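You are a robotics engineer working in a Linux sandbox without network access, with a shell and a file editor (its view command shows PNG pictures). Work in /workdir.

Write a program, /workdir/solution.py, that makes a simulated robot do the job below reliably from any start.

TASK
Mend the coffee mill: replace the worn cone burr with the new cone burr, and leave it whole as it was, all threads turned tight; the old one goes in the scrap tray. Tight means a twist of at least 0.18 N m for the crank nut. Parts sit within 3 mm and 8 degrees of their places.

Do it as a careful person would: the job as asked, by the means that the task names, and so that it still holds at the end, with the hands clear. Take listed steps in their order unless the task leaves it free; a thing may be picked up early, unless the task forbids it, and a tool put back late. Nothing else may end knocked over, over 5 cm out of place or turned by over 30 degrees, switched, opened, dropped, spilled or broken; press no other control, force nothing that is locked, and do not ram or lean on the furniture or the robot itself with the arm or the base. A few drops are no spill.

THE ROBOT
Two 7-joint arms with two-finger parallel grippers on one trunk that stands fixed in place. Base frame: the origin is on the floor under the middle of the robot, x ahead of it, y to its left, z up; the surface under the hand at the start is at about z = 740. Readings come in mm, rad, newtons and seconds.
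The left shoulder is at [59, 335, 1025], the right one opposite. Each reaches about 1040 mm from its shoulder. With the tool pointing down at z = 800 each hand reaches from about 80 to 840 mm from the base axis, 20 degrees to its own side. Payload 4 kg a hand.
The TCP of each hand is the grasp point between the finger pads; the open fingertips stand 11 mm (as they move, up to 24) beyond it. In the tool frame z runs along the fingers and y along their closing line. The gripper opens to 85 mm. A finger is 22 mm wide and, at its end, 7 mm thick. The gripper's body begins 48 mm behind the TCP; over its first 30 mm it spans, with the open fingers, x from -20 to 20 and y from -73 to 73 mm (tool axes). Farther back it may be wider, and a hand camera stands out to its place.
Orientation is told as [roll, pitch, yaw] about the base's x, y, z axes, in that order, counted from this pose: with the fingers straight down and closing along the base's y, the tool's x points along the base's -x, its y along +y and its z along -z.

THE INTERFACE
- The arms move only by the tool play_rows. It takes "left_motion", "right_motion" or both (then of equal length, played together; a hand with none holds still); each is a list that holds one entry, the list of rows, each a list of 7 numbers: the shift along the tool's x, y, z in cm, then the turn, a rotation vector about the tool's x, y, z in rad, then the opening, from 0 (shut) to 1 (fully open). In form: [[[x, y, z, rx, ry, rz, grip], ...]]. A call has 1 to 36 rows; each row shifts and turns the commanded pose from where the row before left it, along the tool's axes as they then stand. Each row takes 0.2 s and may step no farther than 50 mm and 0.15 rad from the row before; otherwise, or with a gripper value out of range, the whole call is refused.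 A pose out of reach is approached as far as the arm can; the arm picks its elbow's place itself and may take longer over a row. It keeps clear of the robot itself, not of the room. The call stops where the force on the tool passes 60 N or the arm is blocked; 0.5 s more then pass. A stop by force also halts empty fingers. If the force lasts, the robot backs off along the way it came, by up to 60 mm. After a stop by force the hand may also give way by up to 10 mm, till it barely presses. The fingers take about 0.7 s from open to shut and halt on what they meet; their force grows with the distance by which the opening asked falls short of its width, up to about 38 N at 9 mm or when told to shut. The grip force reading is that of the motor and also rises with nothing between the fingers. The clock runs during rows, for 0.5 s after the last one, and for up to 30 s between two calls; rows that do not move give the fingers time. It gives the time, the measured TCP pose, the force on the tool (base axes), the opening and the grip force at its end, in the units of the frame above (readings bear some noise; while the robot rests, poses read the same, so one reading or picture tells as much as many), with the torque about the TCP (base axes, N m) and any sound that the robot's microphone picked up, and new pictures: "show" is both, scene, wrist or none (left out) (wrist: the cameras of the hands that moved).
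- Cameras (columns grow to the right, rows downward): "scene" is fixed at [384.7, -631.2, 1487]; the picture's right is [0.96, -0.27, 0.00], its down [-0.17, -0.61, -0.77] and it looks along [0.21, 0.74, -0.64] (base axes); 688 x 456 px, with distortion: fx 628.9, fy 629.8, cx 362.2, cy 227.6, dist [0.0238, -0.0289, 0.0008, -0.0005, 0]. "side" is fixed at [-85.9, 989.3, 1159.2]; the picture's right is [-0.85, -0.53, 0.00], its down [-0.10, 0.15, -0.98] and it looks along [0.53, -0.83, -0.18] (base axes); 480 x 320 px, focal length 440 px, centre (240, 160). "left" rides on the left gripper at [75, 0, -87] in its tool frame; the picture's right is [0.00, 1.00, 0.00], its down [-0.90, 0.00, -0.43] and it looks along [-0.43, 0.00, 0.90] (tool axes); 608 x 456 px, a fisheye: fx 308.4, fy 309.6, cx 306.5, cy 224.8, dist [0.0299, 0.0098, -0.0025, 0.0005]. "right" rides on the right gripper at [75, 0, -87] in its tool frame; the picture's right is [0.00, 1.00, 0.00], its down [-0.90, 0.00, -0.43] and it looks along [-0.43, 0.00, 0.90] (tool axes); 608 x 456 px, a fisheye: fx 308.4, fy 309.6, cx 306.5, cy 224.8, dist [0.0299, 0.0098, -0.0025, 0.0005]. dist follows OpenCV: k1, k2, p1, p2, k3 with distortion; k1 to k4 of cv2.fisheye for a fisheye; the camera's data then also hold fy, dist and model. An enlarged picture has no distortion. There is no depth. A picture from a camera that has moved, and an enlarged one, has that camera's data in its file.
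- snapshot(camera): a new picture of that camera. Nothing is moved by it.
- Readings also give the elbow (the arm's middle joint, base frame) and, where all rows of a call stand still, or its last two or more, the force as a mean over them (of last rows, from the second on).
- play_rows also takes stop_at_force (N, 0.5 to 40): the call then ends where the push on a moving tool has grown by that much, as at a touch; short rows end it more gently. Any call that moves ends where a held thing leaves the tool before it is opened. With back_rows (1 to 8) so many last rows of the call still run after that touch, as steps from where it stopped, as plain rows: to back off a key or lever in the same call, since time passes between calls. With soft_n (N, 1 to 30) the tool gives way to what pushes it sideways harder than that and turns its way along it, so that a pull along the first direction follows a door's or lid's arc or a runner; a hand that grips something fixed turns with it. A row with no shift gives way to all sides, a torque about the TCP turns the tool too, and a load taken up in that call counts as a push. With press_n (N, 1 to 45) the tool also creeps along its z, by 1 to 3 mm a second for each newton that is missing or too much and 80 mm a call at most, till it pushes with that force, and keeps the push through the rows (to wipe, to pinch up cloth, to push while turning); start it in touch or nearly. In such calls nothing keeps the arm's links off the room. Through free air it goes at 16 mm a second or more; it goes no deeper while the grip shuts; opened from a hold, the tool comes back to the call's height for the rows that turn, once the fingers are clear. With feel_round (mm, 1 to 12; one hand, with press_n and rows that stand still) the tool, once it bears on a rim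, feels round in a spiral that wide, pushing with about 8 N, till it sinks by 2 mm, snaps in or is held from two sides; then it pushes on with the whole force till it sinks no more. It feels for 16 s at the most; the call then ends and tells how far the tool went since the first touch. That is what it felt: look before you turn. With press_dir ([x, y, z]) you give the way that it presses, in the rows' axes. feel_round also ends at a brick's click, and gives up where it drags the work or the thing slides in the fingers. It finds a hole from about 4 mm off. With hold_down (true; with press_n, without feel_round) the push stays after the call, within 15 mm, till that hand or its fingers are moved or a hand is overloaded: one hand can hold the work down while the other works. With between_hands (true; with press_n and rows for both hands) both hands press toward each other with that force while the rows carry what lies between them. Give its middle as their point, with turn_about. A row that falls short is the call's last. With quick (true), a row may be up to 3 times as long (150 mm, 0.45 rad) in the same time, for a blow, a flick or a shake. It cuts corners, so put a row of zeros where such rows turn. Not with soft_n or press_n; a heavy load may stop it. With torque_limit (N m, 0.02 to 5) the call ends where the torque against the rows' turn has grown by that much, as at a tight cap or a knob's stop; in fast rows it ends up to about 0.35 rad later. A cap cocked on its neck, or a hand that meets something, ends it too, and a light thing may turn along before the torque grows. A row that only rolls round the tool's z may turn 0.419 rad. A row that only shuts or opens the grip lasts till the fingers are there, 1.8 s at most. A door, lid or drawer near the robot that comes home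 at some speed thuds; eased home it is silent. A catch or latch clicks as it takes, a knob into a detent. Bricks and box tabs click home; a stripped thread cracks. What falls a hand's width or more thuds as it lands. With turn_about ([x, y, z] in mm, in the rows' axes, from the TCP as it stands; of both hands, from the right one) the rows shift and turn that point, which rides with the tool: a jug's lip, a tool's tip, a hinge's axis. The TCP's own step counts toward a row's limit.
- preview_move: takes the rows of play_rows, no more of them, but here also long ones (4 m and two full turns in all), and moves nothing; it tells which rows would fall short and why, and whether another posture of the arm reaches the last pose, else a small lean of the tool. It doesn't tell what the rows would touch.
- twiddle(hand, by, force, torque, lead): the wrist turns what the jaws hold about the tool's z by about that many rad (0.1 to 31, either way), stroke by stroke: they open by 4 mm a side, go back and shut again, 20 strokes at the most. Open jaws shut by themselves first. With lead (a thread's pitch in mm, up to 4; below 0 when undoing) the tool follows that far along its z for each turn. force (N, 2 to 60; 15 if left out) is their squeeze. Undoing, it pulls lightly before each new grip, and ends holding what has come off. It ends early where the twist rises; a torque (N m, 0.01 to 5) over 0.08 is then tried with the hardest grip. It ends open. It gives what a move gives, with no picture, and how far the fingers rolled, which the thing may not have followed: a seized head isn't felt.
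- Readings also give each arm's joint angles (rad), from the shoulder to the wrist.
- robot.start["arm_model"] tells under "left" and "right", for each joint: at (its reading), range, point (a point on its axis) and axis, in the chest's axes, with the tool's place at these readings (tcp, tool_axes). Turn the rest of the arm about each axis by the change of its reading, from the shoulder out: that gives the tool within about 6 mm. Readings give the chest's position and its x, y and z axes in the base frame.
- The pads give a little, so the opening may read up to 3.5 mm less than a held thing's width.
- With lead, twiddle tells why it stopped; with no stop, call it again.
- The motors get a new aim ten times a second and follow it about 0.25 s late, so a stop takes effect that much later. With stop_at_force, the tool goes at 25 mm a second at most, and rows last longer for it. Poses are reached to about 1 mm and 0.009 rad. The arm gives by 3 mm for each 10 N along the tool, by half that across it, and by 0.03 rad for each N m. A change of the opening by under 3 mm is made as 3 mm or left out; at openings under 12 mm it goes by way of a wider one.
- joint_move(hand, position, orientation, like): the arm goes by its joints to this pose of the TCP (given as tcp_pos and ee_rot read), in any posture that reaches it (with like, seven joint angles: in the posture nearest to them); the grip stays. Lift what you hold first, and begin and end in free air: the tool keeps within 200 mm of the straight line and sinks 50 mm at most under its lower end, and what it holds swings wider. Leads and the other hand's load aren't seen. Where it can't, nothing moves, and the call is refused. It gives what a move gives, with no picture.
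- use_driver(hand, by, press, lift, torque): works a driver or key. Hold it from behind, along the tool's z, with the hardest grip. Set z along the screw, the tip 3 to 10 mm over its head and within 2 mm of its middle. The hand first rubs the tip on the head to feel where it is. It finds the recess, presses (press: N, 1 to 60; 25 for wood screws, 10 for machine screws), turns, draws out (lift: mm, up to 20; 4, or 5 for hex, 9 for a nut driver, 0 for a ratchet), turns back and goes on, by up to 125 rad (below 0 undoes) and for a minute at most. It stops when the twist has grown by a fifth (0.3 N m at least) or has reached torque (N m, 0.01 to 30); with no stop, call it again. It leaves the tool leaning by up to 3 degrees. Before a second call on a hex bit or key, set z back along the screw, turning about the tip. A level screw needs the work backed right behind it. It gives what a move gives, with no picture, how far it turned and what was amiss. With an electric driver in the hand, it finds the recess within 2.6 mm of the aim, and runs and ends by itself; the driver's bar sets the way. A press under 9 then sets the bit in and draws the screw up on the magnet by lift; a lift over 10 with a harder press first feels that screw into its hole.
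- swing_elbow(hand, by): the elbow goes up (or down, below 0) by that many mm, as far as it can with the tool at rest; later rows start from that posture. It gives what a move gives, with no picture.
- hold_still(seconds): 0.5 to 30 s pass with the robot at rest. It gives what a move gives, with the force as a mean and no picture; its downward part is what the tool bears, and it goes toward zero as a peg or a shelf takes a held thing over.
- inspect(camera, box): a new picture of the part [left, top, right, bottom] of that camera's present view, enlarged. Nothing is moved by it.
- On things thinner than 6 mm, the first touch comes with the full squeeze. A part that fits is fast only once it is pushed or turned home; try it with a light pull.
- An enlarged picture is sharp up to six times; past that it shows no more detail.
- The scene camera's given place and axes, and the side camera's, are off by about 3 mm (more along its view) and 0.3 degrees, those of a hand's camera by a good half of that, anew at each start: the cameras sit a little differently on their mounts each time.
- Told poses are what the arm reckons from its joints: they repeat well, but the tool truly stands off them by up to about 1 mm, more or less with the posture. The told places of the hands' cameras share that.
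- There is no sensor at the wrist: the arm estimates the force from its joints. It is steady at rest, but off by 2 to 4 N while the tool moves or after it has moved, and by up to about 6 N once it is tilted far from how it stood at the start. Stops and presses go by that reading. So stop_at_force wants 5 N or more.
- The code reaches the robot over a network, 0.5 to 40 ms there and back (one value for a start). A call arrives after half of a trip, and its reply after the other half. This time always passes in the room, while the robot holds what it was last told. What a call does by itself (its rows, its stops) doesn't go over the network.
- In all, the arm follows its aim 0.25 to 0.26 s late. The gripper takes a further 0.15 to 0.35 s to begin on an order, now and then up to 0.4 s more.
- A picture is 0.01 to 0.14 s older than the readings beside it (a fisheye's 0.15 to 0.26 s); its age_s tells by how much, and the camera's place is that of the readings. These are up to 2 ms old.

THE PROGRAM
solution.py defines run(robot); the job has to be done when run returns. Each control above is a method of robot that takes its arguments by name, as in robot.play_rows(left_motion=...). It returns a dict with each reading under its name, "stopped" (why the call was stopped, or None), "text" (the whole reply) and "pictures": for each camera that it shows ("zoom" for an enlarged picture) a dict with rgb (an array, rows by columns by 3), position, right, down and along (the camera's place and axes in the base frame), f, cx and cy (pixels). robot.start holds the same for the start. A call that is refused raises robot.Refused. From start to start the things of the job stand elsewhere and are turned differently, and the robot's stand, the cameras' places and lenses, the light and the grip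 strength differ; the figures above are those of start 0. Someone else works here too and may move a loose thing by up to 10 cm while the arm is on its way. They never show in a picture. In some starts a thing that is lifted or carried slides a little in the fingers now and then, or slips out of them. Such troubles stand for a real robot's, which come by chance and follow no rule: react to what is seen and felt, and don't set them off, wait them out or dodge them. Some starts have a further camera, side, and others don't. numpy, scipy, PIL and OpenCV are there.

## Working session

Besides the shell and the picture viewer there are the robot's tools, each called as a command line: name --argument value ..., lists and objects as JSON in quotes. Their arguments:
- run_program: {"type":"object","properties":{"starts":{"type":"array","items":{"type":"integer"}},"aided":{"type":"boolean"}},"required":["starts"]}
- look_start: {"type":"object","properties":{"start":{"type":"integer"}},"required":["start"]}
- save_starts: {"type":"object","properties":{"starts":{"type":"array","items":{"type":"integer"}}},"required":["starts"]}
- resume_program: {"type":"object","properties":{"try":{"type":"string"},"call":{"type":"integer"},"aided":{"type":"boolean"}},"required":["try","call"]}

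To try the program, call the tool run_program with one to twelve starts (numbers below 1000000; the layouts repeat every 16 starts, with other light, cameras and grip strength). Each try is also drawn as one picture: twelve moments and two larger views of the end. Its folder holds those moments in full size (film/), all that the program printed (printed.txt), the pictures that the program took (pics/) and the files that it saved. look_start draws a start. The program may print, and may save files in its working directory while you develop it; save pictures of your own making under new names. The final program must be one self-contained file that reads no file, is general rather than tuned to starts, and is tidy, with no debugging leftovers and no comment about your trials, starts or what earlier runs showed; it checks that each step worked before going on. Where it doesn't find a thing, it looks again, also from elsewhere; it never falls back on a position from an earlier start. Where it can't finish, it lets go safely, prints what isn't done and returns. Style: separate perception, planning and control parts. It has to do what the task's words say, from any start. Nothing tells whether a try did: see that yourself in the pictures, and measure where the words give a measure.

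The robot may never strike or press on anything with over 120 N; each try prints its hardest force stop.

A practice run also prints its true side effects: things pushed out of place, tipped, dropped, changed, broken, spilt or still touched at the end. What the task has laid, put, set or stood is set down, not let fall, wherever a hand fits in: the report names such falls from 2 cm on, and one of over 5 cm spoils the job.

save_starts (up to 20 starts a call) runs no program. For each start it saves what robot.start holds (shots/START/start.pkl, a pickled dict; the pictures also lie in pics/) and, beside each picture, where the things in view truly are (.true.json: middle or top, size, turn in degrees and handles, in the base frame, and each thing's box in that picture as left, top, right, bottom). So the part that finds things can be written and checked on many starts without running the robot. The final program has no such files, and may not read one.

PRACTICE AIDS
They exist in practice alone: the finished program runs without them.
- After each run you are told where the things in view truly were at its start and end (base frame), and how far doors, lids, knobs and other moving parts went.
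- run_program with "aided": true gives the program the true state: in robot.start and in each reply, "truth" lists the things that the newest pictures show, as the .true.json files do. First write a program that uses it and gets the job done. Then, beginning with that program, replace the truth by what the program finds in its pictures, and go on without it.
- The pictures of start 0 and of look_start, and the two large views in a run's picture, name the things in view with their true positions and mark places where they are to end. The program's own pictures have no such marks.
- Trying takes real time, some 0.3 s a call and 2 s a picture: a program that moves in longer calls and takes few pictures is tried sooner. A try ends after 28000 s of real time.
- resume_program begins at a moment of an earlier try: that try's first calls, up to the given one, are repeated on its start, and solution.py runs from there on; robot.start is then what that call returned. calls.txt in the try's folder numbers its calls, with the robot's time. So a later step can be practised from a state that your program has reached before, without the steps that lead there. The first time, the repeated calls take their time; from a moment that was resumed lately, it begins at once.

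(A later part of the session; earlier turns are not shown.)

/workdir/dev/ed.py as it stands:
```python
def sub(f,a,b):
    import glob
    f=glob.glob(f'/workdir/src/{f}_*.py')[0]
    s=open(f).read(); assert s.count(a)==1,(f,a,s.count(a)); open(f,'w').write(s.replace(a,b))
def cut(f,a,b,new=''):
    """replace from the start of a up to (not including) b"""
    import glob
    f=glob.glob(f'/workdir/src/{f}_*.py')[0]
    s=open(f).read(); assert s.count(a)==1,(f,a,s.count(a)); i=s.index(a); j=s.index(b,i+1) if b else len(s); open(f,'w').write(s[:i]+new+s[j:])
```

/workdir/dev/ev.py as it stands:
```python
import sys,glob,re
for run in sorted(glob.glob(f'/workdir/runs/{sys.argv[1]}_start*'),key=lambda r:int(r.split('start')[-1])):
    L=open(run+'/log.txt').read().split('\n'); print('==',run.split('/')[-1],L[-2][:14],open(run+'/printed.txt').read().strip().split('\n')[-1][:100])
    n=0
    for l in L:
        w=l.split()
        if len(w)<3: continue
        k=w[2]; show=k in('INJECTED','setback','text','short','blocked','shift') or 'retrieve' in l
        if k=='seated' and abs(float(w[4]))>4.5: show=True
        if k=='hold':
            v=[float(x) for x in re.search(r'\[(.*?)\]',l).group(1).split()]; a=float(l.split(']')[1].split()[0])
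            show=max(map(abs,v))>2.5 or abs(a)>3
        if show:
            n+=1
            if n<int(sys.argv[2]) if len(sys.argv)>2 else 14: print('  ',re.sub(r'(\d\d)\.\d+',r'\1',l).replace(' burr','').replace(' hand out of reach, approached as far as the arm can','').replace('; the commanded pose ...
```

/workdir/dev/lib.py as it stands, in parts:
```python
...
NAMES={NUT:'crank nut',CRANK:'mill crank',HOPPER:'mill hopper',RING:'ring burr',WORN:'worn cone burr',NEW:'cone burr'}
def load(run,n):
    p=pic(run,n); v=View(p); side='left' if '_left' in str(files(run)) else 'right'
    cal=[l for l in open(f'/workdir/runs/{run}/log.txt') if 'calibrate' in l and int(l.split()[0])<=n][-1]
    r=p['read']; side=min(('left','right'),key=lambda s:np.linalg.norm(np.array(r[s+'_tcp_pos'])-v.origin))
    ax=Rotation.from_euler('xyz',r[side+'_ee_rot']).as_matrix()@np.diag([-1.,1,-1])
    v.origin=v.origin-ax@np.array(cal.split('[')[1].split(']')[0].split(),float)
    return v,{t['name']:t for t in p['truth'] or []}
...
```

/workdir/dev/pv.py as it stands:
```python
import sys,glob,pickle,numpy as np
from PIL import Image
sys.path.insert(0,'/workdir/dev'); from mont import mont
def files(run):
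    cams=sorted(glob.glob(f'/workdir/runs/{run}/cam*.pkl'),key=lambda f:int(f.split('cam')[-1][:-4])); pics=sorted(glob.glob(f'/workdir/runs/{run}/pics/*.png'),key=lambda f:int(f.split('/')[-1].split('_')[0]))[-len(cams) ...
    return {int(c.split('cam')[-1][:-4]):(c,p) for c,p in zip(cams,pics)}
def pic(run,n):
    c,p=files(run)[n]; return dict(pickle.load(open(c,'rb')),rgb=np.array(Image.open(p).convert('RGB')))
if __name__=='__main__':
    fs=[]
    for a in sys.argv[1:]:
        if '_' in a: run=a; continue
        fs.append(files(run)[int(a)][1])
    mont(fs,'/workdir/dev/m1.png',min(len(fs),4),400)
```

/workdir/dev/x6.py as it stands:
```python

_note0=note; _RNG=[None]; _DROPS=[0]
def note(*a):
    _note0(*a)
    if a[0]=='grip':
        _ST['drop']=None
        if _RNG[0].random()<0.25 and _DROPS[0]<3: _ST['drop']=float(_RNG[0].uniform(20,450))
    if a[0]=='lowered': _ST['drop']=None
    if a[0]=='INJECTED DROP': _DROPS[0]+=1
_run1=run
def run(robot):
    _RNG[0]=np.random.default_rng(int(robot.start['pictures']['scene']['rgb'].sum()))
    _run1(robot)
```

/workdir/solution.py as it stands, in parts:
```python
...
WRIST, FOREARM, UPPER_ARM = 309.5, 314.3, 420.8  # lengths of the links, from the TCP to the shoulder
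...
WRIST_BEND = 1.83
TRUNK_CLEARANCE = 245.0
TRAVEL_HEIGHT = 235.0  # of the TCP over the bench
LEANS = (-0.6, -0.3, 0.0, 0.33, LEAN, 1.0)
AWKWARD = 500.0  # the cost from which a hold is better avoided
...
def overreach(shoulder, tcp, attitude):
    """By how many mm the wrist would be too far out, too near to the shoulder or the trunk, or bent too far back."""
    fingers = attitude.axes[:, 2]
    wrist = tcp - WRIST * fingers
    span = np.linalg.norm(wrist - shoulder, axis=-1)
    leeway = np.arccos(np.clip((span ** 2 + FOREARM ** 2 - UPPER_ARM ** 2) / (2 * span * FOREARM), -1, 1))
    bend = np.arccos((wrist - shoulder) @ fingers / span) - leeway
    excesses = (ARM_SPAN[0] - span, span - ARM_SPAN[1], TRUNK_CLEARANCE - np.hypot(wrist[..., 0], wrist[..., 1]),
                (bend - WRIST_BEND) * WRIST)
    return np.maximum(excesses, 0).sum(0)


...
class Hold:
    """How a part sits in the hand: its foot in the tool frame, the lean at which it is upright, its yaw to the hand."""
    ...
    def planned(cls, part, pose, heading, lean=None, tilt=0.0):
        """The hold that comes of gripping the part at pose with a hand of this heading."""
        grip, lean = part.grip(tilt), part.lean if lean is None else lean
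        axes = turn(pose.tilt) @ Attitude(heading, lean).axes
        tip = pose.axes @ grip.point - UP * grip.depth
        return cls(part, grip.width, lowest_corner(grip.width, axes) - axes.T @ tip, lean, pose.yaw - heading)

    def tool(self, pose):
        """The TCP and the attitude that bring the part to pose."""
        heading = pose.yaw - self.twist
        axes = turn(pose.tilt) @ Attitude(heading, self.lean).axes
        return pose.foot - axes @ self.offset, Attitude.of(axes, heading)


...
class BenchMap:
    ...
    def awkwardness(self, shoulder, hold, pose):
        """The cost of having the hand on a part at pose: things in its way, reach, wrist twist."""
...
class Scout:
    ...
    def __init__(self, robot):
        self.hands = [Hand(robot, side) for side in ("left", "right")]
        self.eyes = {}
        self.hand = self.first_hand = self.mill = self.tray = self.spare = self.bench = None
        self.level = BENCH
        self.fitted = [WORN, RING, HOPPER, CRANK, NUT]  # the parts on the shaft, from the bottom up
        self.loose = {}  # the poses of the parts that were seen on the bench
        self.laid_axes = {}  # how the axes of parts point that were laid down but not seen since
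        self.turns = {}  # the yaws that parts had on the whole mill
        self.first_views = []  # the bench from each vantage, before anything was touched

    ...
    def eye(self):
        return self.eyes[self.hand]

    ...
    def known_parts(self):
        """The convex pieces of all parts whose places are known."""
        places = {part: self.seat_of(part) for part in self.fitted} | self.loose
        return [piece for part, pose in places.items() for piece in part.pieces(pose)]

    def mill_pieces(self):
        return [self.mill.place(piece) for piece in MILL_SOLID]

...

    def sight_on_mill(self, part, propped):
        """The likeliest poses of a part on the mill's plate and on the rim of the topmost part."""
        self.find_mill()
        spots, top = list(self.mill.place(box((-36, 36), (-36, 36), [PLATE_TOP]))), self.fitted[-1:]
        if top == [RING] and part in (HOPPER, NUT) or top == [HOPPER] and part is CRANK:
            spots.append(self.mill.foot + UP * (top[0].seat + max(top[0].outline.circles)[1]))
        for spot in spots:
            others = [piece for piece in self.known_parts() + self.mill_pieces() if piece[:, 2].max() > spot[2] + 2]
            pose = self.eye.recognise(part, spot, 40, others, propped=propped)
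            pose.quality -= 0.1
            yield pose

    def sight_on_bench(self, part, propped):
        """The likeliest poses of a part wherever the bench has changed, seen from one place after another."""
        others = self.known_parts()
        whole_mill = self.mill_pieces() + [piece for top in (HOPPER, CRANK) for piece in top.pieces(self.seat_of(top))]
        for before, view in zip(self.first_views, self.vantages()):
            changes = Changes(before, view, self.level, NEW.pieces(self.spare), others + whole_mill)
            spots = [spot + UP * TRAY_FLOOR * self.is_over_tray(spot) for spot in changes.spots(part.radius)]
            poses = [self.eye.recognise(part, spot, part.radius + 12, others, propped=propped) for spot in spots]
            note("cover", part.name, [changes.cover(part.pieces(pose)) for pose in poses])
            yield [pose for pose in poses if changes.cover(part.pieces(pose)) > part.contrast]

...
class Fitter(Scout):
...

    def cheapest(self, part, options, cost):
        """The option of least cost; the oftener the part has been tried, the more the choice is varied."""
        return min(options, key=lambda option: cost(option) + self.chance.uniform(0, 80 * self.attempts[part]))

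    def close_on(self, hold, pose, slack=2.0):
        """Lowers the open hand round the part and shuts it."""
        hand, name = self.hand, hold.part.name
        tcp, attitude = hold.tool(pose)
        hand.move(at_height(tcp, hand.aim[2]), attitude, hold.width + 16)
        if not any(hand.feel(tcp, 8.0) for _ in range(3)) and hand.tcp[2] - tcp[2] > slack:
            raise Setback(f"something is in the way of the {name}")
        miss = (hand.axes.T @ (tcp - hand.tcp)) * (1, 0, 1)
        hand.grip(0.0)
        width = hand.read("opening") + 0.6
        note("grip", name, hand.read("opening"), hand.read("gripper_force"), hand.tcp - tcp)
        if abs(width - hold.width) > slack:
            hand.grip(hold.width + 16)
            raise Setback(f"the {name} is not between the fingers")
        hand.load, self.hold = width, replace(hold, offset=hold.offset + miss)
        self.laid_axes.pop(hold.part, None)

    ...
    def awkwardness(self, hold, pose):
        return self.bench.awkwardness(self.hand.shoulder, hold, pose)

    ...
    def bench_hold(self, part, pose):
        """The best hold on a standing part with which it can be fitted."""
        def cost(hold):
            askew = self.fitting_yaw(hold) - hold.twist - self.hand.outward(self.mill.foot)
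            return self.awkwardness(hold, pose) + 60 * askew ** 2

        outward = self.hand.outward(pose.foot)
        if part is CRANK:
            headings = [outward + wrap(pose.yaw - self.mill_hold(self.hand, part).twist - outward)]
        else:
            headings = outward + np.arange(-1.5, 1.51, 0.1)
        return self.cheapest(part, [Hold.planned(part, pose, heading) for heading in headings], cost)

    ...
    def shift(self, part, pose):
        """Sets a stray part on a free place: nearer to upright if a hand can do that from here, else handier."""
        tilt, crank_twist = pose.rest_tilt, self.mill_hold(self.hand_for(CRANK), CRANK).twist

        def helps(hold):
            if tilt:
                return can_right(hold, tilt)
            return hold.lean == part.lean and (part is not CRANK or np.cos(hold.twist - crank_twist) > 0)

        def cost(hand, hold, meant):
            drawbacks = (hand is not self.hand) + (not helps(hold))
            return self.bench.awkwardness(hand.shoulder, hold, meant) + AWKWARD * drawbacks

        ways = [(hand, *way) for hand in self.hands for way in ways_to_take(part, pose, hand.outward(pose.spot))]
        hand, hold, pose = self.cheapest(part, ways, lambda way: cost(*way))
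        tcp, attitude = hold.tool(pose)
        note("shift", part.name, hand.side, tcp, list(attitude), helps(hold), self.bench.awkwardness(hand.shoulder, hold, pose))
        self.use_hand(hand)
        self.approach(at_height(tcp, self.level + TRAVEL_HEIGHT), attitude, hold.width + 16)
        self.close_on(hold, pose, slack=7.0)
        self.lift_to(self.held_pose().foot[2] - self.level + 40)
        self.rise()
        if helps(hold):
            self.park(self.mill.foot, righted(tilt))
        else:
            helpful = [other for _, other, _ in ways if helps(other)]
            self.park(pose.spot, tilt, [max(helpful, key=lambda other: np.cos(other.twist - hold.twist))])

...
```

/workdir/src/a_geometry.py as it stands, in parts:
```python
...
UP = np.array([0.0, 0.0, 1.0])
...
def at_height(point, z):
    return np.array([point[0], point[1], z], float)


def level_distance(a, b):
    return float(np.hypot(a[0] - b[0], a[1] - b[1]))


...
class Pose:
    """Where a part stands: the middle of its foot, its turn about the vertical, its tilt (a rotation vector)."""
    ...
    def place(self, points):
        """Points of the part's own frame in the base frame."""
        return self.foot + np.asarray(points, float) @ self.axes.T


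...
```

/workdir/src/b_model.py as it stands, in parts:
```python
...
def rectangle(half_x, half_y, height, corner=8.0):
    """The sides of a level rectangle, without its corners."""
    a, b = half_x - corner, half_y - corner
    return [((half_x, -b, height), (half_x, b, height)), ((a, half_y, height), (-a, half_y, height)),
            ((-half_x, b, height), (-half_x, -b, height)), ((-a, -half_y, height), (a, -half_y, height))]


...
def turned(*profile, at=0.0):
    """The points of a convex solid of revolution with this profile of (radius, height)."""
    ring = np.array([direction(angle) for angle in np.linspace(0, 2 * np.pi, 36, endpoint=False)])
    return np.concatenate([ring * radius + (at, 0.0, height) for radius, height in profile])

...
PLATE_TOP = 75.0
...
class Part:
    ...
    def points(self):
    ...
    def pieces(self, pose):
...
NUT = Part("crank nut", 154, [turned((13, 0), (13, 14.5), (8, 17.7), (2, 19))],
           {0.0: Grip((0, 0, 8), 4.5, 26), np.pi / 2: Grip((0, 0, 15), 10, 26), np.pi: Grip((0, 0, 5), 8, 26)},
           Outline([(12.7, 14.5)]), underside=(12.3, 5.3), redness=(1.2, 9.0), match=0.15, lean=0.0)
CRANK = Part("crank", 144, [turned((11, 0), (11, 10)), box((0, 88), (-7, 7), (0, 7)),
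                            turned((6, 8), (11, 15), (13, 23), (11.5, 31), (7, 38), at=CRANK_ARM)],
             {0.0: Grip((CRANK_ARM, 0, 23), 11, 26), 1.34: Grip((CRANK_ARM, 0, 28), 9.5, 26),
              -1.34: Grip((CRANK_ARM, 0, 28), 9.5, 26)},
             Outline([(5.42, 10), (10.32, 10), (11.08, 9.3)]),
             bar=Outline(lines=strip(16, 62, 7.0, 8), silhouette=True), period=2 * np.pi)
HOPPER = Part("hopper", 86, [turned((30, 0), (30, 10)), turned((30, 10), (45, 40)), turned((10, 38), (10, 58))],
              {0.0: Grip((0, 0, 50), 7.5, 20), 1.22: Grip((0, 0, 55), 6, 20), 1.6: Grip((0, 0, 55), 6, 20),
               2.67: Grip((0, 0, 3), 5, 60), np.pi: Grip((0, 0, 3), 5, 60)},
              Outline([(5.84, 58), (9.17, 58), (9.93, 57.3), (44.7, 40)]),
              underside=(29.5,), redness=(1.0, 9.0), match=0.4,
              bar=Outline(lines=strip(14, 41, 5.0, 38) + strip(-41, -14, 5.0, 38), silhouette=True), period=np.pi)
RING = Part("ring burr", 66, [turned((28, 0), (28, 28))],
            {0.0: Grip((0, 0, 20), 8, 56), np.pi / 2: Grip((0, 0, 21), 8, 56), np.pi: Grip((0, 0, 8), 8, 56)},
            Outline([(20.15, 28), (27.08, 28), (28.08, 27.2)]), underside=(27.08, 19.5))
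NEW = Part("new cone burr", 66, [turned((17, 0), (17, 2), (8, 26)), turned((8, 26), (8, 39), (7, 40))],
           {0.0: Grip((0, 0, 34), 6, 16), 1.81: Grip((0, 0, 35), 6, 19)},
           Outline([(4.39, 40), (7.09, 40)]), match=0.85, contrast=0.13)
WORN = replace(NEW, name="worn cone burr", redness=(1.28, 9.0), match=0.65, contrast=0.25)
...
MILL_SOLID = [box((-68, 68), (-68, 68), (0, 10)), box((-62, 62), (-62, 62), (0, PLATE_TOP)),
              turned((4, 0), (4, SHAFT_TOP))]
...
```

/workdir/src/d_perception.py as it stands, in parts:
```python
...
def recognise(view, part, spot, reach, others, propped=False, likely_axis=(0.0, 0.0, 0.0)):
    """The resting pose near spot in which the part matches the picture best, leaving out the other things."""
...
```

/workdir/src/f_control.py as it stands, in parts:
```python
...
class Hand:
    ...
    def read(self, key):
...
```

```bash
cd /workdir; python3 dev/ev.py 051 16 | cut -c1-175 | awk '/^==/{p=($2~/start(1|2|6|7)$/)} p'
```

```text
== 051_start1 396 1081s end  Not done: the new cone burr is not fitted properly; the crank is not fitted properly; the crank nut 
   96 397s INJECTED DROP [380 -289 951] 
   96 402s setback crank a part slipped out of the fingers  <T 644 -53 z913 y-145 t1>
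   101 410s STEP crank retrieve  <T 355 -371 z734 y79 t77>
   122 465s shift crank left [357 -330 772] [-0.17 0.33 0.00] False 115  <T 355 -371 z734 y79 t77>
   131 488s INJECTED DROP [390 -280 974] 
   131 492s setback crank a part slipped out of the fingers  <T 355 -371 z734 y79 t77>
   135 499s STEP crank retrieve  <T 349 -384 z740 y86 t0>
   158 553s shift crank left [343 -342 776] [-0.02 0.66 -0.00] False 159  <T 349 -384 z740 y86 t0>
   159 556s short [343 -342 974] [23 58 14] left: row 12 (row 12: the arm would meet the other arm; short by 26 mm and 0.052 rad) [1.38 0.86 0.12 0.86 0.
   160 557s short [343 -342 974] [23 58 14] left: row 1 (row 1: the arm would meet the other arm; short by 16 mm and 0.035 rad) [1.38 0.86 0.12 0.86 0.45
   160 557s setback crank a pose was not reached  <T 349 -384 z740 y86 t0>
   164 563s STEP crank retrieve  <T 349 -384 z740 y86 t0>
   187 617s shift crank left [343 -342 776] [-0.02 0.66 -0.00] False 263  <T 349 -384 z740 y86 t0>
   188 620s short [343 -342 974] [24 65 17] left: row 11 (row 11: the arm would meet the other arm; short by 9.0 mm and 0.017 rad) [1.31 0.83 -0.03 0.89 
   189 621s short [343 -342 974] [23 63 16] left: row 1 (row 1: the arm would meet the other arm; short by 17 mm and 0.035 rad) [1.32 0.84 -0.03 0.89 0.5
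== 051_start2 370 888s end  Not done: the new cone burr is not fitted properly; the hopper is not fitted properly; the crank is 
   94 401s hold crank [0.43 0.00 -3.66] -0.88  <T 655 1 z914 y-69 t0>
   116 446s INJECTED DROP [635 41 981] 
   116 452s setback hopper a part slipped out of the fingers  <T 641 39 z826 y-69 t0>
   132 477s hold hopper [0.57 -0.19 -0.34] -4.25  <T 641 39 z914 y-72 t0>
   133 477s INJECTED DROP [558 -29 981] 
   133 482s setback hopper a part slipped out of the fingers  <T 641 39 z914 y-72 t0>
   139 488s STEP hopper retrieve  <T 624 23 z801 y-70 t28>
   206 621s setback ring something is in the way of the ring  <T 641 39 z806 y-69 t0>
   222 645s setback ring something is in the way of the ring  <T 641 40 z806 y-69 t0>
   238 670s setback ring something is in the way of the ring  <T 641 40 z806 y-70 t0>
   254 695s setback ring something is in the way of the ring  <T 641 40 z806 y-70 t0>
   270 720s setback ring something is in the way of the ring  <T 641 40 z806 y-70 t0>
   286 746s setback ring something is in the way of the ring  <T 641 40 z806 y-70 t0>
   302 772s setback ring something is in the way of the ring  <T 641 40 z806 y-70 t0>
   318 798s setback ring something is in the way of the ring  <T 641 40 z806 y-71 t0>
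== 051_start6 789 1917s end  The mill is mended.
   73 396s INJECTED DROP [553 -75 812] 
   73 399s setback crank nut a part slipped out of the fingers  <T 663 24 z948 y76 t0>
   79 412s STEP crank nut retrieve  <T 560 -89 z740 y65 t0>
   103 444s blocked [420 520 1120] [-1.70 -0.50 2.50]  [0.20 -0.80 -0.30] 
   122 477s hold crank [0.08 0.01 -3.18] -0.01  <T 679 -24 z913 y-86 t0>
   227 676s INJECTED DROP [313 -109 916] 
   227 681s setback ring a part slipped out of the fingers  <T 314 -111 z740 y-127 t0>
   233 691s STEP ring retrieve  <T 324 -122 z740 y-129 t0>
   313 830s hold crank [-3.51 -0.01 -4.19] 2.79  <T 649 -28 z923 y-83 t3>
   338 881s INJECTED DROP [560 -89 954] 
   338 885s setback crank nut a part slipped out of the fingers  <T 560 -89 z740 y65 t0>
   343 892s STEP crank nut retrieve  <T 690 -196 z738 y-47 t90>
   369 920s shift crank nut right [682 -203 767] [0.75 0.66 0.00] False 3578  <T 690 -196 z738 y-47 t90>
   377 941s setback crank nut something is in the way of the crank nut  <T 690 -196 z738 y-47 t90>
   383 950s STEP crank nut retrieve  <T 690 -196 z738 y-47 t90>
== 051_start7 258 673s end  Not done: the new cone burr is not fitted properly; the ring burr is not fitted properly; the hopper
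   92 385s hold crank [0.55 0.01 -2.80] -0.89  <T 663 -47 z913 y-82 t1>
   158 502s INJECTED DROP [512 98 825] 
   158 505s setback worn cone a part slipped out of the fingers  <T 657 -6 z914 y-83 t0>
   164 517s STEP worn cone retrieve  <T 517 104 z744 y-73 t0>
   189 553s INJECTED DROP [652 -8.90 963] 
   189 556s setback new cone a part slipped out of the fingers  <T 625 -24 z916 y-103 t1>
   204 578s setback new cone the new cone is not between the fingers  <T 630 -12 z801 y-69 t87>
   209 586s STEP new cone retrieve  <T 630 -12 z802 y-69 t87>
```

```bash
cd /workdir; awk '$1>=133 && $1<=208' runs/051_start2/log.txt | grep -vE "mill \[" | cut -c1-150 | head -48; echo; awk '$1>=189' runs/051_start7/log.txt | grep -vE "mill \[" | cut -c1-150 | head -60; echo; grep -E "shift|setback|grip " runs/051_start6/log.txt | tail -28 | cut -c1-140
```

```text
133 477s INJECTED DROP [558.00 -29.30 981.60] 
133 482s setback hopper a part slipped out of the fingers  <T 641 39 z914 y-72 t0>
139 488s STEP hopper retrieve  <T 624 23 z801 y-70 t28>
142 490s recognise hopper [620.26 -7.34 814.34] [602.26 15.16 814.34] 104.28 69.90 0.40 1.15  <T 624 23 z801 y-70 t28>
143 490s recognise hopper [594.58 59.93 814.34] [624.58 17.93 814.34] 216.58 152.98 0.39 1.46  <T 624 23 z801 y-70 t28>
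144 490s recognise hopper [687.52 18.33 814.34] [719.02 37.83 814.34] 96.26 69.90 0.21 0.89  <T 624 23 z801 y-70 t28>
145 490s recognise hopper [661.85 85.60 814.34] [633.35 76.60 814.34] 172.46 152.98 0.30 1.41  <T 624 23 z801 y-70 t28>
146 490s recognise hopper [641.05 39.13 832.54] [620.05 24.13 832.54] 352.94 152.98 0.53 1.44  <T 624 23 z801 y-70 t28>
149 499s recognise hopper [24.00 496.00 739.34] [60.00 536.50 739.34] 324.87 69.90 0.55 1.13  <T 624 23 z801 y-70 t28>
150 499s recognise hopper [596.00 -486.00 739.34] [585.50 -532.50 739.34] 312.83 91.67 0.57 1.42  <T 624 23 z801 y-70 t28>
151 499s recognise hopper [24.00 -480.00 739.34] [57.00 -531.00 739.34] 212.57 69.90 0.59 1.10  <T 624 23 z801 y-70 t28>
151 499s cover hopper [0.00 0.00 0.05]  <T 624 23 z801 y-70 t28>
153 506s cover hopper []  <T 624 23 z801 y-70 t28>
156 509s recognise hopper [970.00 520.00 739.34] [1009.00 578.50 739.34] 228.61 152.98 0.39 1.17  <T 624 23 z801 y-70 t28>
157 509s recognise hopper [24.00 430.00 739.34] [79.50 445.00 739.34] 172.46 69.90 0.39 1.10  <T 624 23 z801 y-70 t28>
158 509s recognise hopper [-14.00 336.00 739.34] [-71.00 291.00 739.34] 80.21 152.98 0.32 1.44  <T 624 23 z801 y-70 t28>
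158 509s cover hopper [0.00 0.00 0.00]  <T 624 23 z801 y-70 t28>
161 516s recognise hopper [-70.00 -486.00 739.34] [-133.00 -444.00 739.34] 4.01 69.90 0.49 1.12  <T 624 23 z801 y-70 t28>
162 516s recognise hopper [680.00 -74.00 739.34] [663.50 -17.00 739.34] 208.56 69.90 0.33 1.47  <T 624 23 z801 y-70 t28>
163 516s recognise hopper [-44.00 -426.00 739.34] [-66.50 -480.00 739.34] 44.12 69.90 0.41 1.13  <T 624 23 z801 y-70 t28>
164 516s recognise hopper [46.00 -388.00 739.34] [88.00 -430.00 739.34] 8.02 69.90 0.41 1.09  <T 624 23 z801 y-70 t28>
164 516s cover hopper [0.00 0.05 0.29 0.00]  <T 624 23 z801 y-70 t28>
170 527s measure hopper [639.52 37.64 825.98] 0.24 0.35 1.44  <T 624 23 z801 y-70 t28>
175 530s recognise hopper [620.46 -7.03 814.34] [624.96 22.97 814.34] 316.85 28.65 0.48 1.46  <T 624 23 z801 y-70 t28>
176 530s recognise hopper [594.80 60.25 814.34] [624.80 22.75 814.34] 308.82 28.65 0.47 1.46  <T 624 23 z801 y-70 t28>
177 530s recognise hopper [687.73 18.63 814.34] [717.73 36.63 814.34] 96.26 69.90 0.21 0.91  <T 624 23 z801 y-70 t28>
178 530s recognise hopper [662.08 85.90 814.34] [641.08 57.40 814.34] 68.18 69.90 0.31 1.43  <T 624 23 z801 y-70 t28>
179 530s recognise hopper [641.27 39.44 832.54] [627.77 21.44 832.54] 212.57 152.98 0.49 1.45  <T 624 23 z801 y-70 t28>
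182 553s recognise hopper [-22.00 -520.00 739.34] [-62.50 -583.00 739.34] 196.52 91.67 0.48 1.13  <T 624 23 z801 y-70 t28>
183 553s recognise hopper [594.00 -482.00 739.34] [579.00 -531.50 739.34] 300.80 91.67 0.60 1.42  <T 624 23 z801 y-70 t28>
183 553s cover hopper [0.00 0.00]  <T 624 23 z801 y-70 t28>
185 567s cover hopper []  <T 624 23 z801 y-70 t28>
188 569s recognise hopper [970.00 520.00 739.34] [907.00 583.00 739.34] 256.69 69.90 0.49 1.07  <T 624 23 z801 y-70 t28>
189 569s recognise hopper [26.00 448.00 739.34] [86.00 449.50 739.34] 168.45 69.90 0.39 1.10  <T 624 23 z801 y-70 t28>
190 569s recognise hopper [386.00 520.00 739.34] [365.00 527.50 739.34] 260.70 69.90 0.63 1.26  <T 624 23 z801 y-70 t28>
191 569s recognise hopper [96.00 -520.00 739.34] [145.50 -509.50 739.34] 16.04 91.67 0.45 1.11  <T 624 23 z801 y-70 t28>
192 569s recognise hopper [-50.00 472.00 739.34] [-93.50 515.50 739.34] 152.41 69.90 0.42 1.10  <T 624 23 z801 y-70 t28>
192 569s cover hopper [0.00 0.01 0.38 0.14 0.00]  <T 624 23 z801 y-70 t28>
195 599s recognise hopper [365.00 527.50 739.34] [356.00 517.00 739.34] 68.18 69.90 0.34 1.24  <T 624 23 z801 y-70 t28>
195 599s STEP ring burr take_off  <T 641 39 z806 y-69 t0>
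202 612s shaft [640.61 39.30 739.34] 0.98 1.00  <T 641 39 z740 y-69 t0>
206 621s setback ring burr something is in the way of the ring burr  <T 641 39 z806 y-69 t0>

189 553s INJECTED DROP [652.50 -8.90 963.80] 
189 556s setback new cone burr a part slipped out of the fingers  <T 625 -24 z916 y-103 t1>
193 560s STEP new cone burr take_off  <T 630 -12 z801 y-69 t87>
200 569s shaft [657.88 -6.70 739.95] 0.95 0.99  <T 657 -6 z740 y-82 t0>
203 577s grip new cone burr 8.00 31.80 [-0.97 0.21 -0.49]  <T 630 -12 z801 y-69 t87>
204 578s setback new cone burr the new cone burr is not between the fingers  <T 630 -12 z801 y-69 t87>
209 586s STEP new cone burr retrieve  <T 630 -12 z802 y-69 t87>
212 588s recognise new cone burr [627.18 -47.13 814.95] [629.45 -10.86 814.95] 292.78 103.71 0.53 1.16  <T 630 -12 z802 y-69 t87>
213 588s recognise new cone burr [616.98 24.15 814.95] [629.45 -10.99 814.95] 292.78 103.71 0.54 1.16  <T 630 -12 z802 y-69 t87>
214 588s recognise new cone burr [698.45 -36.93 814.95] [704.12 -38.06 814.95] 188.50 103.71 0.27 1.54  <T 630 -12 z802 y-69 t87>
215 588s recognise new cone burr [688.25 34.35 814.95] [694.49 37.18 814.95] 8.02 103.71 0.29 1.62  <T 630 -12 z802 y-69 t87>
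218 594s recognise new cone burr [-18.00 -274.00 739.95] [10.90 -262.10 739.95] 280.75 103.71 0.34 1.27  <T 630 -12 z802 y-69 t87>
219 594s recognise new cone burr [172.00 386.00 739.95] [189.57 412.63 739.95] 208.56 103.71 0.38 1.34  <T 630 -12 z802 y-69 t87>
219 594s cover new cone burr [0.13 0.00]  <T 630 -12 z802 y-69 t87>
222 597s recognise new cone burr [290.00 -342.00 739.95] [287.73 -357.87 739.95] 96.26 103.71 0.26 1.26  <T 630 -12 z802 y-69 t87>
223 597s recognise new cone burr [340.00 436.00 739.95] [368.90 413.90 739.95] 36.10 103.71 0.35 1.39  <T 630 -12 z802 y-69 t87>
223 597s cover new cone burr [0.03 0.05]  <T 630 -12 z802 y-69 t87>
225 600s cover new cone burr []  <T 630 -12 z802 y-69 t87>
228 603s recognise new cone burr [152.00 -268.00 739.95] [142.93 -266.30 739.95] 0.00 0.00 0.39 1.13  <T 630 -12 z802 y-69 t87>
229 603s recognise new cone burr [2.00 -382.00 739.95] [-26.90 -412.60 739.95] 0.00 0.00 0.39 1.33  <T 630 -12 z802 y-69 t87>
229 603s cover new cone burr [0.07 0.00]  <T 630 -12 z802 y-69 t87>
233 609s measure new cone burr [657.28 -5.18 816.25] 0.43 0.37 1.15  <T 630 -12 z802 y-69 t87>
236 610s recognise new cone burr [627.40 -46.77 814.95] [629.10 -11.07 814.95] 292.78 103.71 0.55 1.16  <T 630 -12 z802 y-69 t87>
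237 610s recognise new cone burr [617.27 24.52 814.95] [629.17 -11.18 814.95] 292.78 103.71 0.54 1.16  <T 630 -12 z802 y-69 t87>
238 610s recognise new cone burr [698.68 -36.64 814.95] [704.35 -37.78 814.95] 188.50 103.71 0.27 1.54  <T 630 -12 z802 y-69 t87>
239 610s recognise new cone burr [688.55 34.64 814.95] [688.55 36.91 814.95] 8.02 103.71 0.27 1.63  <T 630 -12 z802 y-69 t87>
242 634s recognise new cone burr [640.00 -520.00 739.95] [634.33 -497.90 739.95] 356.95 85.94 0.52 1.53  <T 630 -12 z802 y-69 t87>
243 634s recognise new cone burr [-40.00 -520.00 739.95] [-26.40 -540.97 739.95] 284.76 71.62 0.46 1.22  <T 630 -12 z802 y-69 t87>
243 634s cover new cone burr [0.09 0.00]  <T 630 -12 z802 y-69 t87>
246 647s recognise new cone burr [288.00 -336.00 739.95] [264.77 -365.47 739.95] 80.21 143.24 0.37 1.24  <T 630 -12 z802 y-69 t87>
246 647s cover new cone burr [0.00]  <T 630 -12 z802 y-69 t87>
248 653s cover new cone burr []  <T 630 -12 z802 y-69 t87>
250 657s cover new cone burr []  <T 630 -12 z802 y-69 t87>
250 657s STEP worn cone burr check_tray  <T 517 104 z744 y-73 t0>
252 659s tray [518.00 104.00 739.95] 0.96 2.68 
255 664s recognise worn cone burr [517.70 103.47 743.95] [517.70 103.47 743.95] 0.00 0.00 0.87 1.84  <T 517 104 z744 y-73 t0>
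258 673s end 

226 676s grip ring burr 55.20 31.70 [0.41 -0.50 0.20]  <T 314 -111 z740 y-127 t0>
227 681s setback ring burr a part slipped out of the fingers  <T 314 -111 z740 y-127 t0>
258 728s grip ring burr 54.70 31.70 [-0.40 -0.63 -0.10]  <T 324 -122 z740 y-129 t0>
282 772s grip hopper 20.00 31.80 [0.11 -0.58 -0.06]  <T 445 -136 z740 y-105 t0>
308 824s grip crank 25.60 31.70 [-0.24 -0.47 0.63]  <T 363 67 z740 y-32 t0>
337 881s grip crank nut 25.90 31.70 [0.09 -0.14 0.13]  <T 560 -89 z740 y65 t0>
338 885s setback crank nut a part slipped out of the fingers  <T 560 -89 z740 y65 t0>
369 920s shift crank nut right [682.29 -203.64 767.67] [0.75 0.66 0.00] False 3578.23  <T 690 -196 z738 y-47 t90>
377 941s setback crank nut something is in the way of the crank nut  <T 690 -196 z738 y-47 t90>
405 987s shift crank nut right [682.79 -203.31 767.67] [0.75 0.66 -0.00] False 3489.51  <T 690 -196 z738 y-47 t90>
413 1008s setback crank nut something is in the way of the crank nut  <T 690 -196 z738 y-47 t90>
443 1055s shift crank nut right [682.36 -203.74 767.67] [0.75 0.66 -0.00] False 3514.12  <T 690 -196 z738 y-47 t90>
451 1076s setback crank nut something is in the way of the crank nut  <T 690 -196 z738 y-47 t90>
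481 1123s shift crank nut right [682.36 -203.04 767.67] [0.75 0.66 0.00] False 3521.35  <T 689 -196 z737 y-47 t90>
490 1145s setback crank nut something is in the way of the crank nut  <T 689 -196 z737 y-47 t90>
517 1190s shift crank nut right [681.93 -203.04 767.67] [0.75 0.66 -0.00] False 3417.91  <T 689 -196 z737 y-47 t90>
525 1212s setback crank nut something is in the way of the crank nut  <T 689 -196 z737 y-47 t90>
561 1262s shift crank nut right [681.86 -202.94 767.67] [0.75 0.66 -0.00] False 3380.92  <T 689 -196 z737 y-47 t90>
570 1287s setback crank nut something is in the way of the crank nut  <T 689 -196 z737 y-47 t90>
600 1336s shift crank nut right [688.61 -197.25 768.16] [0.75 0.33 0.00] False 3650.05  <T 689 -196 z737 y-47 t90>
609 1359s setback crank nut something is in the way of the crank nut  <T 689 -196 z737 y-47 t90>
646 1410s shift crank nut right [682.29 -203.37 767.67] [0.75 0.66 -0.00] False 3520.79  <T 689 -196 z737 y-47 t90>
655 1435s setback crank nut something is in the way of the crank nut  <T 689 -196 z737 y-47 t90>
685 1483s shift crank nut right [675.97 -208.83 764.31] [0.75 1.00 -0.00] True 4510.19  <T 689 -196 z737 y-47 t90>
695 1510s grip crank nut 25.30 32.00 [1.63 -0.07 5.29]  <T 689 -196 z737 y-47 t90>
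714 1558s grip crank nut 25.60 31.60 [-0.34 0.10 -0.67]  <T 397 -113 z740 y-131 t0>
755 1833s grip crank 25.60 31.70 [0.60 0.29 0.03]  <T 676 -24 z884 y-89 t0>
773 1868s grip crank nut 25.60 31.30 [0.12 -0.20 0.53]  <T 676 17 z894 y-106 t0>
```

```bash
cd /workdir; python3 dev/pv.py 051_start2 141 146 175 162 051_start7 212 213 211 232
```

```text
(no output)
```

View /workdir/dev/m1.png

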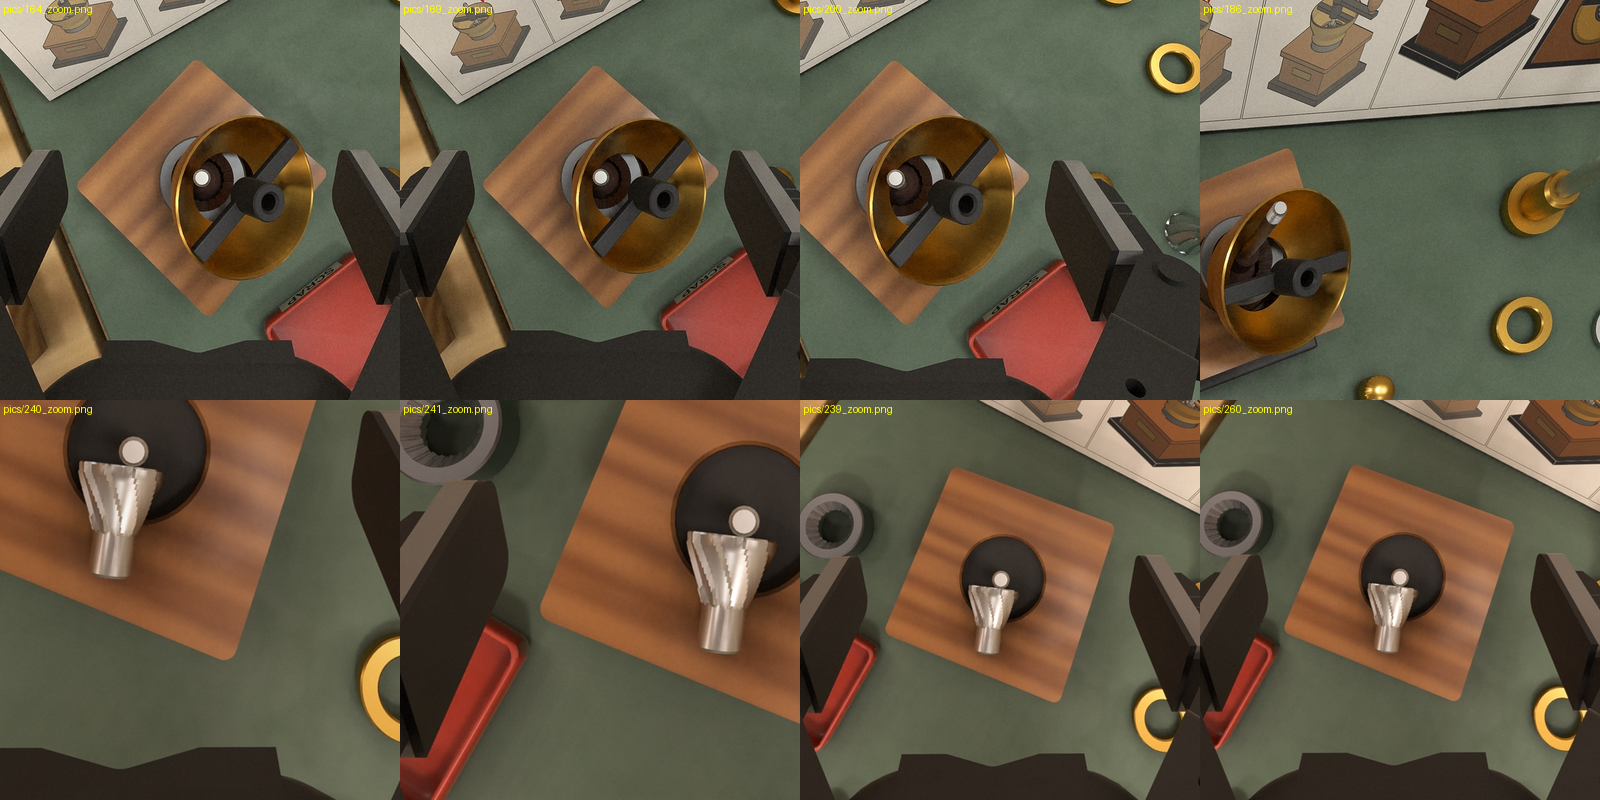

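```bash
cd /workdir; nproc; cat > dev/e14.py <<'E'
from lib import *
import re,pickle
from multiprocessing import Pool
P={p.name:p for p in (NUT,CRANK,HOPPER,RING,NEW,WORN)}
cases=[]
for run in sorted(os.listdir('/workdir/runs')):
    lp=f'/workdir/runs/{run}/log.txt'
    if run<'040' or not os.path.exists(lp): continue
    mill=None; cnt=collections.Counter(); last=-9; grp=None
    for l in open(lp):
        m=re.match(r'(\d+) \S+ mill \[(.*?)\] (\S+)',l)
        if m: mill=(np.array(m[2].split(),float),np.radians(float(m[3])))
        m=re.match(r'(\d+) \S+ recognise (.*?) \[(.*?)\]',l)
        if m and float(m[3].split()[2])>790:
            n=int(m[1])
            if n!=last+1:
                cnt[m[2]]+=1; grp=[]
                if cnt[m[2]]<=2: cases.append((run,m[2],mill,grp))
            grp.append((n,np.array(m[3].split(),float))); last=n
def work(c):
    run,name,mill,grp=c; part=P[name]; out=[]
    mp=Pose(at_height(mill[0],grp[0][1][2]-PLATE_TOP),mill[1]); tr=None
    T={}
    for n,_ in grp: T.update(load(run,n)[1])
    fitted=[p for p in P.values() if p is not part and NAMES[p] in T and T[NAMES[p]]['foot_top_z'][0]>800 and level_distance(T[NAMES[p]]['centre'],mp.foot)<4]
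    t=T.get(NAMES[part]); on=t is not None and t['centre'][2]>800
    for variant in (0,1,2):
        best=None
        for n,spot in grp:
            v,_=load(run,n)
            pcs=[q for p in fitted for q in p.pieces(Pose(mp.foot+UP*p.seat))]+[mp.place(q) for q in MILL_SOLID]
            others=[q for q in pcs if q[:,2].max()>spot[2]+2]
            if variant>=1: others+=[mp.place(np.array(e)) for e in rectangle(62.1,62.1,PLATE_TOP,0)]
            if variant>=1:
                r=turned((30,PLATE_TOP)); others+=[mp.place(r[[i-1,i]]) for i in range(36)]
            p=recognise(v,part,spot,40,others,propped=variant==2)
            if best is None or p.quality>best.quality: best=p
        out.append(f'{best.quality:.2f} d{level_distance(best.spot,t["centre"]) if t else -1:3.0f} t{np.degrees(best.rest_tilt):4.0f}')
    return (name,on,run,grp[0][0],t and t.get('tilt'),t and round(level_distance(t['centre'],mp.foot)),out)
if __name__=='__main__':
    cv2.setNumThreads(1); print(len(cases))
    with Pool(os.cpu_count()) as p: R=p.map(work,cases,1)
    pickle.dump(R,open('/workdir/dev/e14.pkl','wb'))
    for name in P:
        for r in R:
            if r[0]==name and r[1]: print(r)
        N=[r for r in R if r[0]==name and not r[1]]
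        print(name,'phantoms',len(N),[sorted(r[6][k][:4] for r in N)[-3:] for k in range(3)])
E
cd dev; timeout 575 python3 e14.py
```

```text
2
88
```

```bash
cd /workdir/dev; python3 - <<'E'
s=open('e14.py').read()
s=s.replace("    for variant in (0,1,2):","    if not on and hash((run,grp[0][0]))%3: return (name,None)\n    for variant in (0,1,2):").replace("if r[0]==name and not r[1]]","if r[0]==name and r[1] is False]")
open('e14.py','w').write(s)
E
OMP_NUM_THREADS=1 OPENBLAS_NUM_THREADS=1 timeout 1500 python3 e14.py
```

```text
88
crank nut phantoms 5 [['0.41', '0.41', '0.48'], ['0.26', '0.30', '0.31'], ['0.26', '0.30', '0.31']]
crank phantoms 9 [['0.47', '0.47', '0.47'], ['0.38', '0.38', '0.45'], ['0.40', '0.40', '0.45']]
('hopper', True, '051_start2', 142, 28, 23, ['0.54 d  6 t 153', '0.32 d 15 t  70', '0.32 d 15 t  70'])
('hopper', True, '051_start2', 175, 28, 24, ['0.52 d  7 t 153', '0.34 d 30 t  92', '0.34 d 30 t  92'])
hopper phantoms 8 [['0.45', '0.45', '0.46'], ['0.31', '0.32', '0.32'], ['0.32', '0.32', '0.32']]
('ring burr', True, '042_start52', 271, 0, 49, ['0.73 d  1 t 180', '0.51 d  1 t 180', '0.51 d  1 t 180'])
ring burr phantoms 4 [['0.46', '0.47', '0.50'], ['0.42', '0.42', '0.46'], ['0.42', '0.42', '0.46']]
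('new cone burr', True, '051_start7', 212, 87, 28, ['0.53 d  0 t 104', '0.41 d  1 t 104', '0.41 d  1 t  86'])
('new cone burr', True, '051_start7', 236, 87, 29, ['0.54 d  1 t 104', '0.42 d  2 t 104', '0.42 d  2 t 104'])
new cone burr phantoms 7 [['0.43', '0.45', '0.49'], ['0.34', '0.37', '0.44'], ['0.34', '0.37', '0.44']]
('worn cone burr', True, '040_start35', 161, 0, 60, ['0.39 d 28 t 104', '0.36 d 29 t 104', '0.36 d 29 t 104'])
('worn cone burr', True, '040_start35', 234, 0, 60, ['0.30 d 69 t 104', '0.34 d 29 t 104', '0.34 d 29 t 104'])
('worn cone burr', True, '042_start35', 165, 2, 83, ['0.41 d  6 t   0', '0.41 d  6 t   0', '0.52 d  0 t  14'])
worn cone burr phantoms 1 [['0.33'], ['0.25'], ['0.25']]
```

```bash
cd /workdir/dev; python3 - <<'E'
s=open('e14.py').read()
s=s.replace("if cnt[m[2]]<=2:","if cnt[m[2]]<=2 and m[2]=='hopper':").replace("for variant in (0,1,2)","for variant in (0,2,2)[:2]").replace("range(3)])","range(2)])")
s=s.replace("spot[2]+2]","spot[2]+0.7*part.points[:,2].max()]").replace("if variant>=1:","if 0:")
open('e15.py','w').write(s)
E
OMP_NUM_THREADS=1 OPENBLAS_NUM_THREADS=1 timeout 560 python3 e15.py | grep hopper
```

```text
('hopper', True, '051_start2', 142, 28, 23, ['0.55 d  6 t   0', '0.62 d  6 t  29'])
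('hopper', True, '051_start2', 175, 28, 24, ['0.53 d 14 t  70', '0.63 d  6 t  29'])
hopper phantoms 4 [['0.47', '0.49', '0.58'], ['0.47', '0.49', '0.58']]
```

```bash
cd /workdir/dev; cat > p9.py <<'E'
from ed import *
sub('e','TRUNK_CLEARANCE = 245.0\n','TRUNK_CLEARANCE = 245.0\nCROSSING = 200.0  # how far a wrist may go over to the side of the other arm\n')
sub('e','''    """By how many mm the wrist would be too far out, too near to the shoulder or the trunk, or bent too far back."""''','''    """By how many mm the wrist would be too far out, too near to the rest of the robot, or bent too far back."""''')
sub('e','''                (bend - WRIST_BEND) * WRIST)''','''                -np.sign(shoulder[1]) * wrist[..., 1] - CROSSING, (bend - WRIST_BEND) * WRIST)''')
sub('g','''        self.first_views = []''','''        self.grasps = []  # those tried on stray parts, as (the part's pose, hand, attitude)
        self.first_views = []''')
cut('g','''        for spot in spots:
            others =''','    def sight_on_bench','''        for spot in spots:
            hiding = spot[2] + 0.7 * part.points[:, 2].max()
            others = [piece for piece in self.known_parts() + self.mill_pieces() if piece[:, 2].max() > hiding]
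            pose = self.eye.recognise(part, spot, 40, others, propped=propped)
            pose.quality -= 0.1 * (not propped) + 0.03 * len(self.grasps_at(pose))
            yield pose

''')
sub('g','''    def sight_on_mill(self, part, propped):''','''    def grasps_at(self, pose):
        """The hands and attitudes with which something in this pose was tried before."""
        return [(hand, attitude) for tried, hand, attitude in self.grasps
                if level_distance(tried.spot, pose.spot) < 10 and abs(tried.rest_tilt - pose.rest_tilt) < 0.3]

    def sight_on_mill(self, part, propped):''')
cut('g','    def cheapest(self','    def close_on(self')
sub('g','''            return self.awkwardness(hold, pose) + 60 * askew ** 2
''','''            return self.awkwardness(hold, pose) + 60 * askew ** 2 + self.chance.uniform(0, 80 * self.attempts[part])
''')
sub('g','''self.cheapest(part, [Hold.planned(part, pose, heading) for heading in headings], cost)''','''min((Hold.planned(part, pose, heading) for heading in headings), key=cost)''')
sub('g','''        """The best hold on a standing part with which it can be fitted."""''','''        """The best hold on a standing part with which it can be fitted; after setbacks the choice is varied."""''')
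sub('g','''            drawbacks = (hand is not self.hand) + (not helps(hold))
''','''            failures = sum(other is hand and np.allclose(tried, hold.tool(meant)[1], atol=0.15)
                           for other, tried in self.grasps_at(meant))
            drawbacks = (hand is not self.hand) + (not helps(hold)) + 2 * failures
''')
sub('g','''self.cheapest(part, ways, lambda way: cost(*way))
        tcp, attitude = hold.tool(pose)
''','''min(ways, key=lambda way: cost(*way))
        tcp, attitude = hold.tool(pose)
        self.grasps.append((pose, hand, attitude))
''')
E
python3 p9.py; cd ..; cat src/[a-g]_*.py dev/spy.py dev/x6.py > solution.py; python3 -m py_compile solution.py
```

```text
(no output)
```

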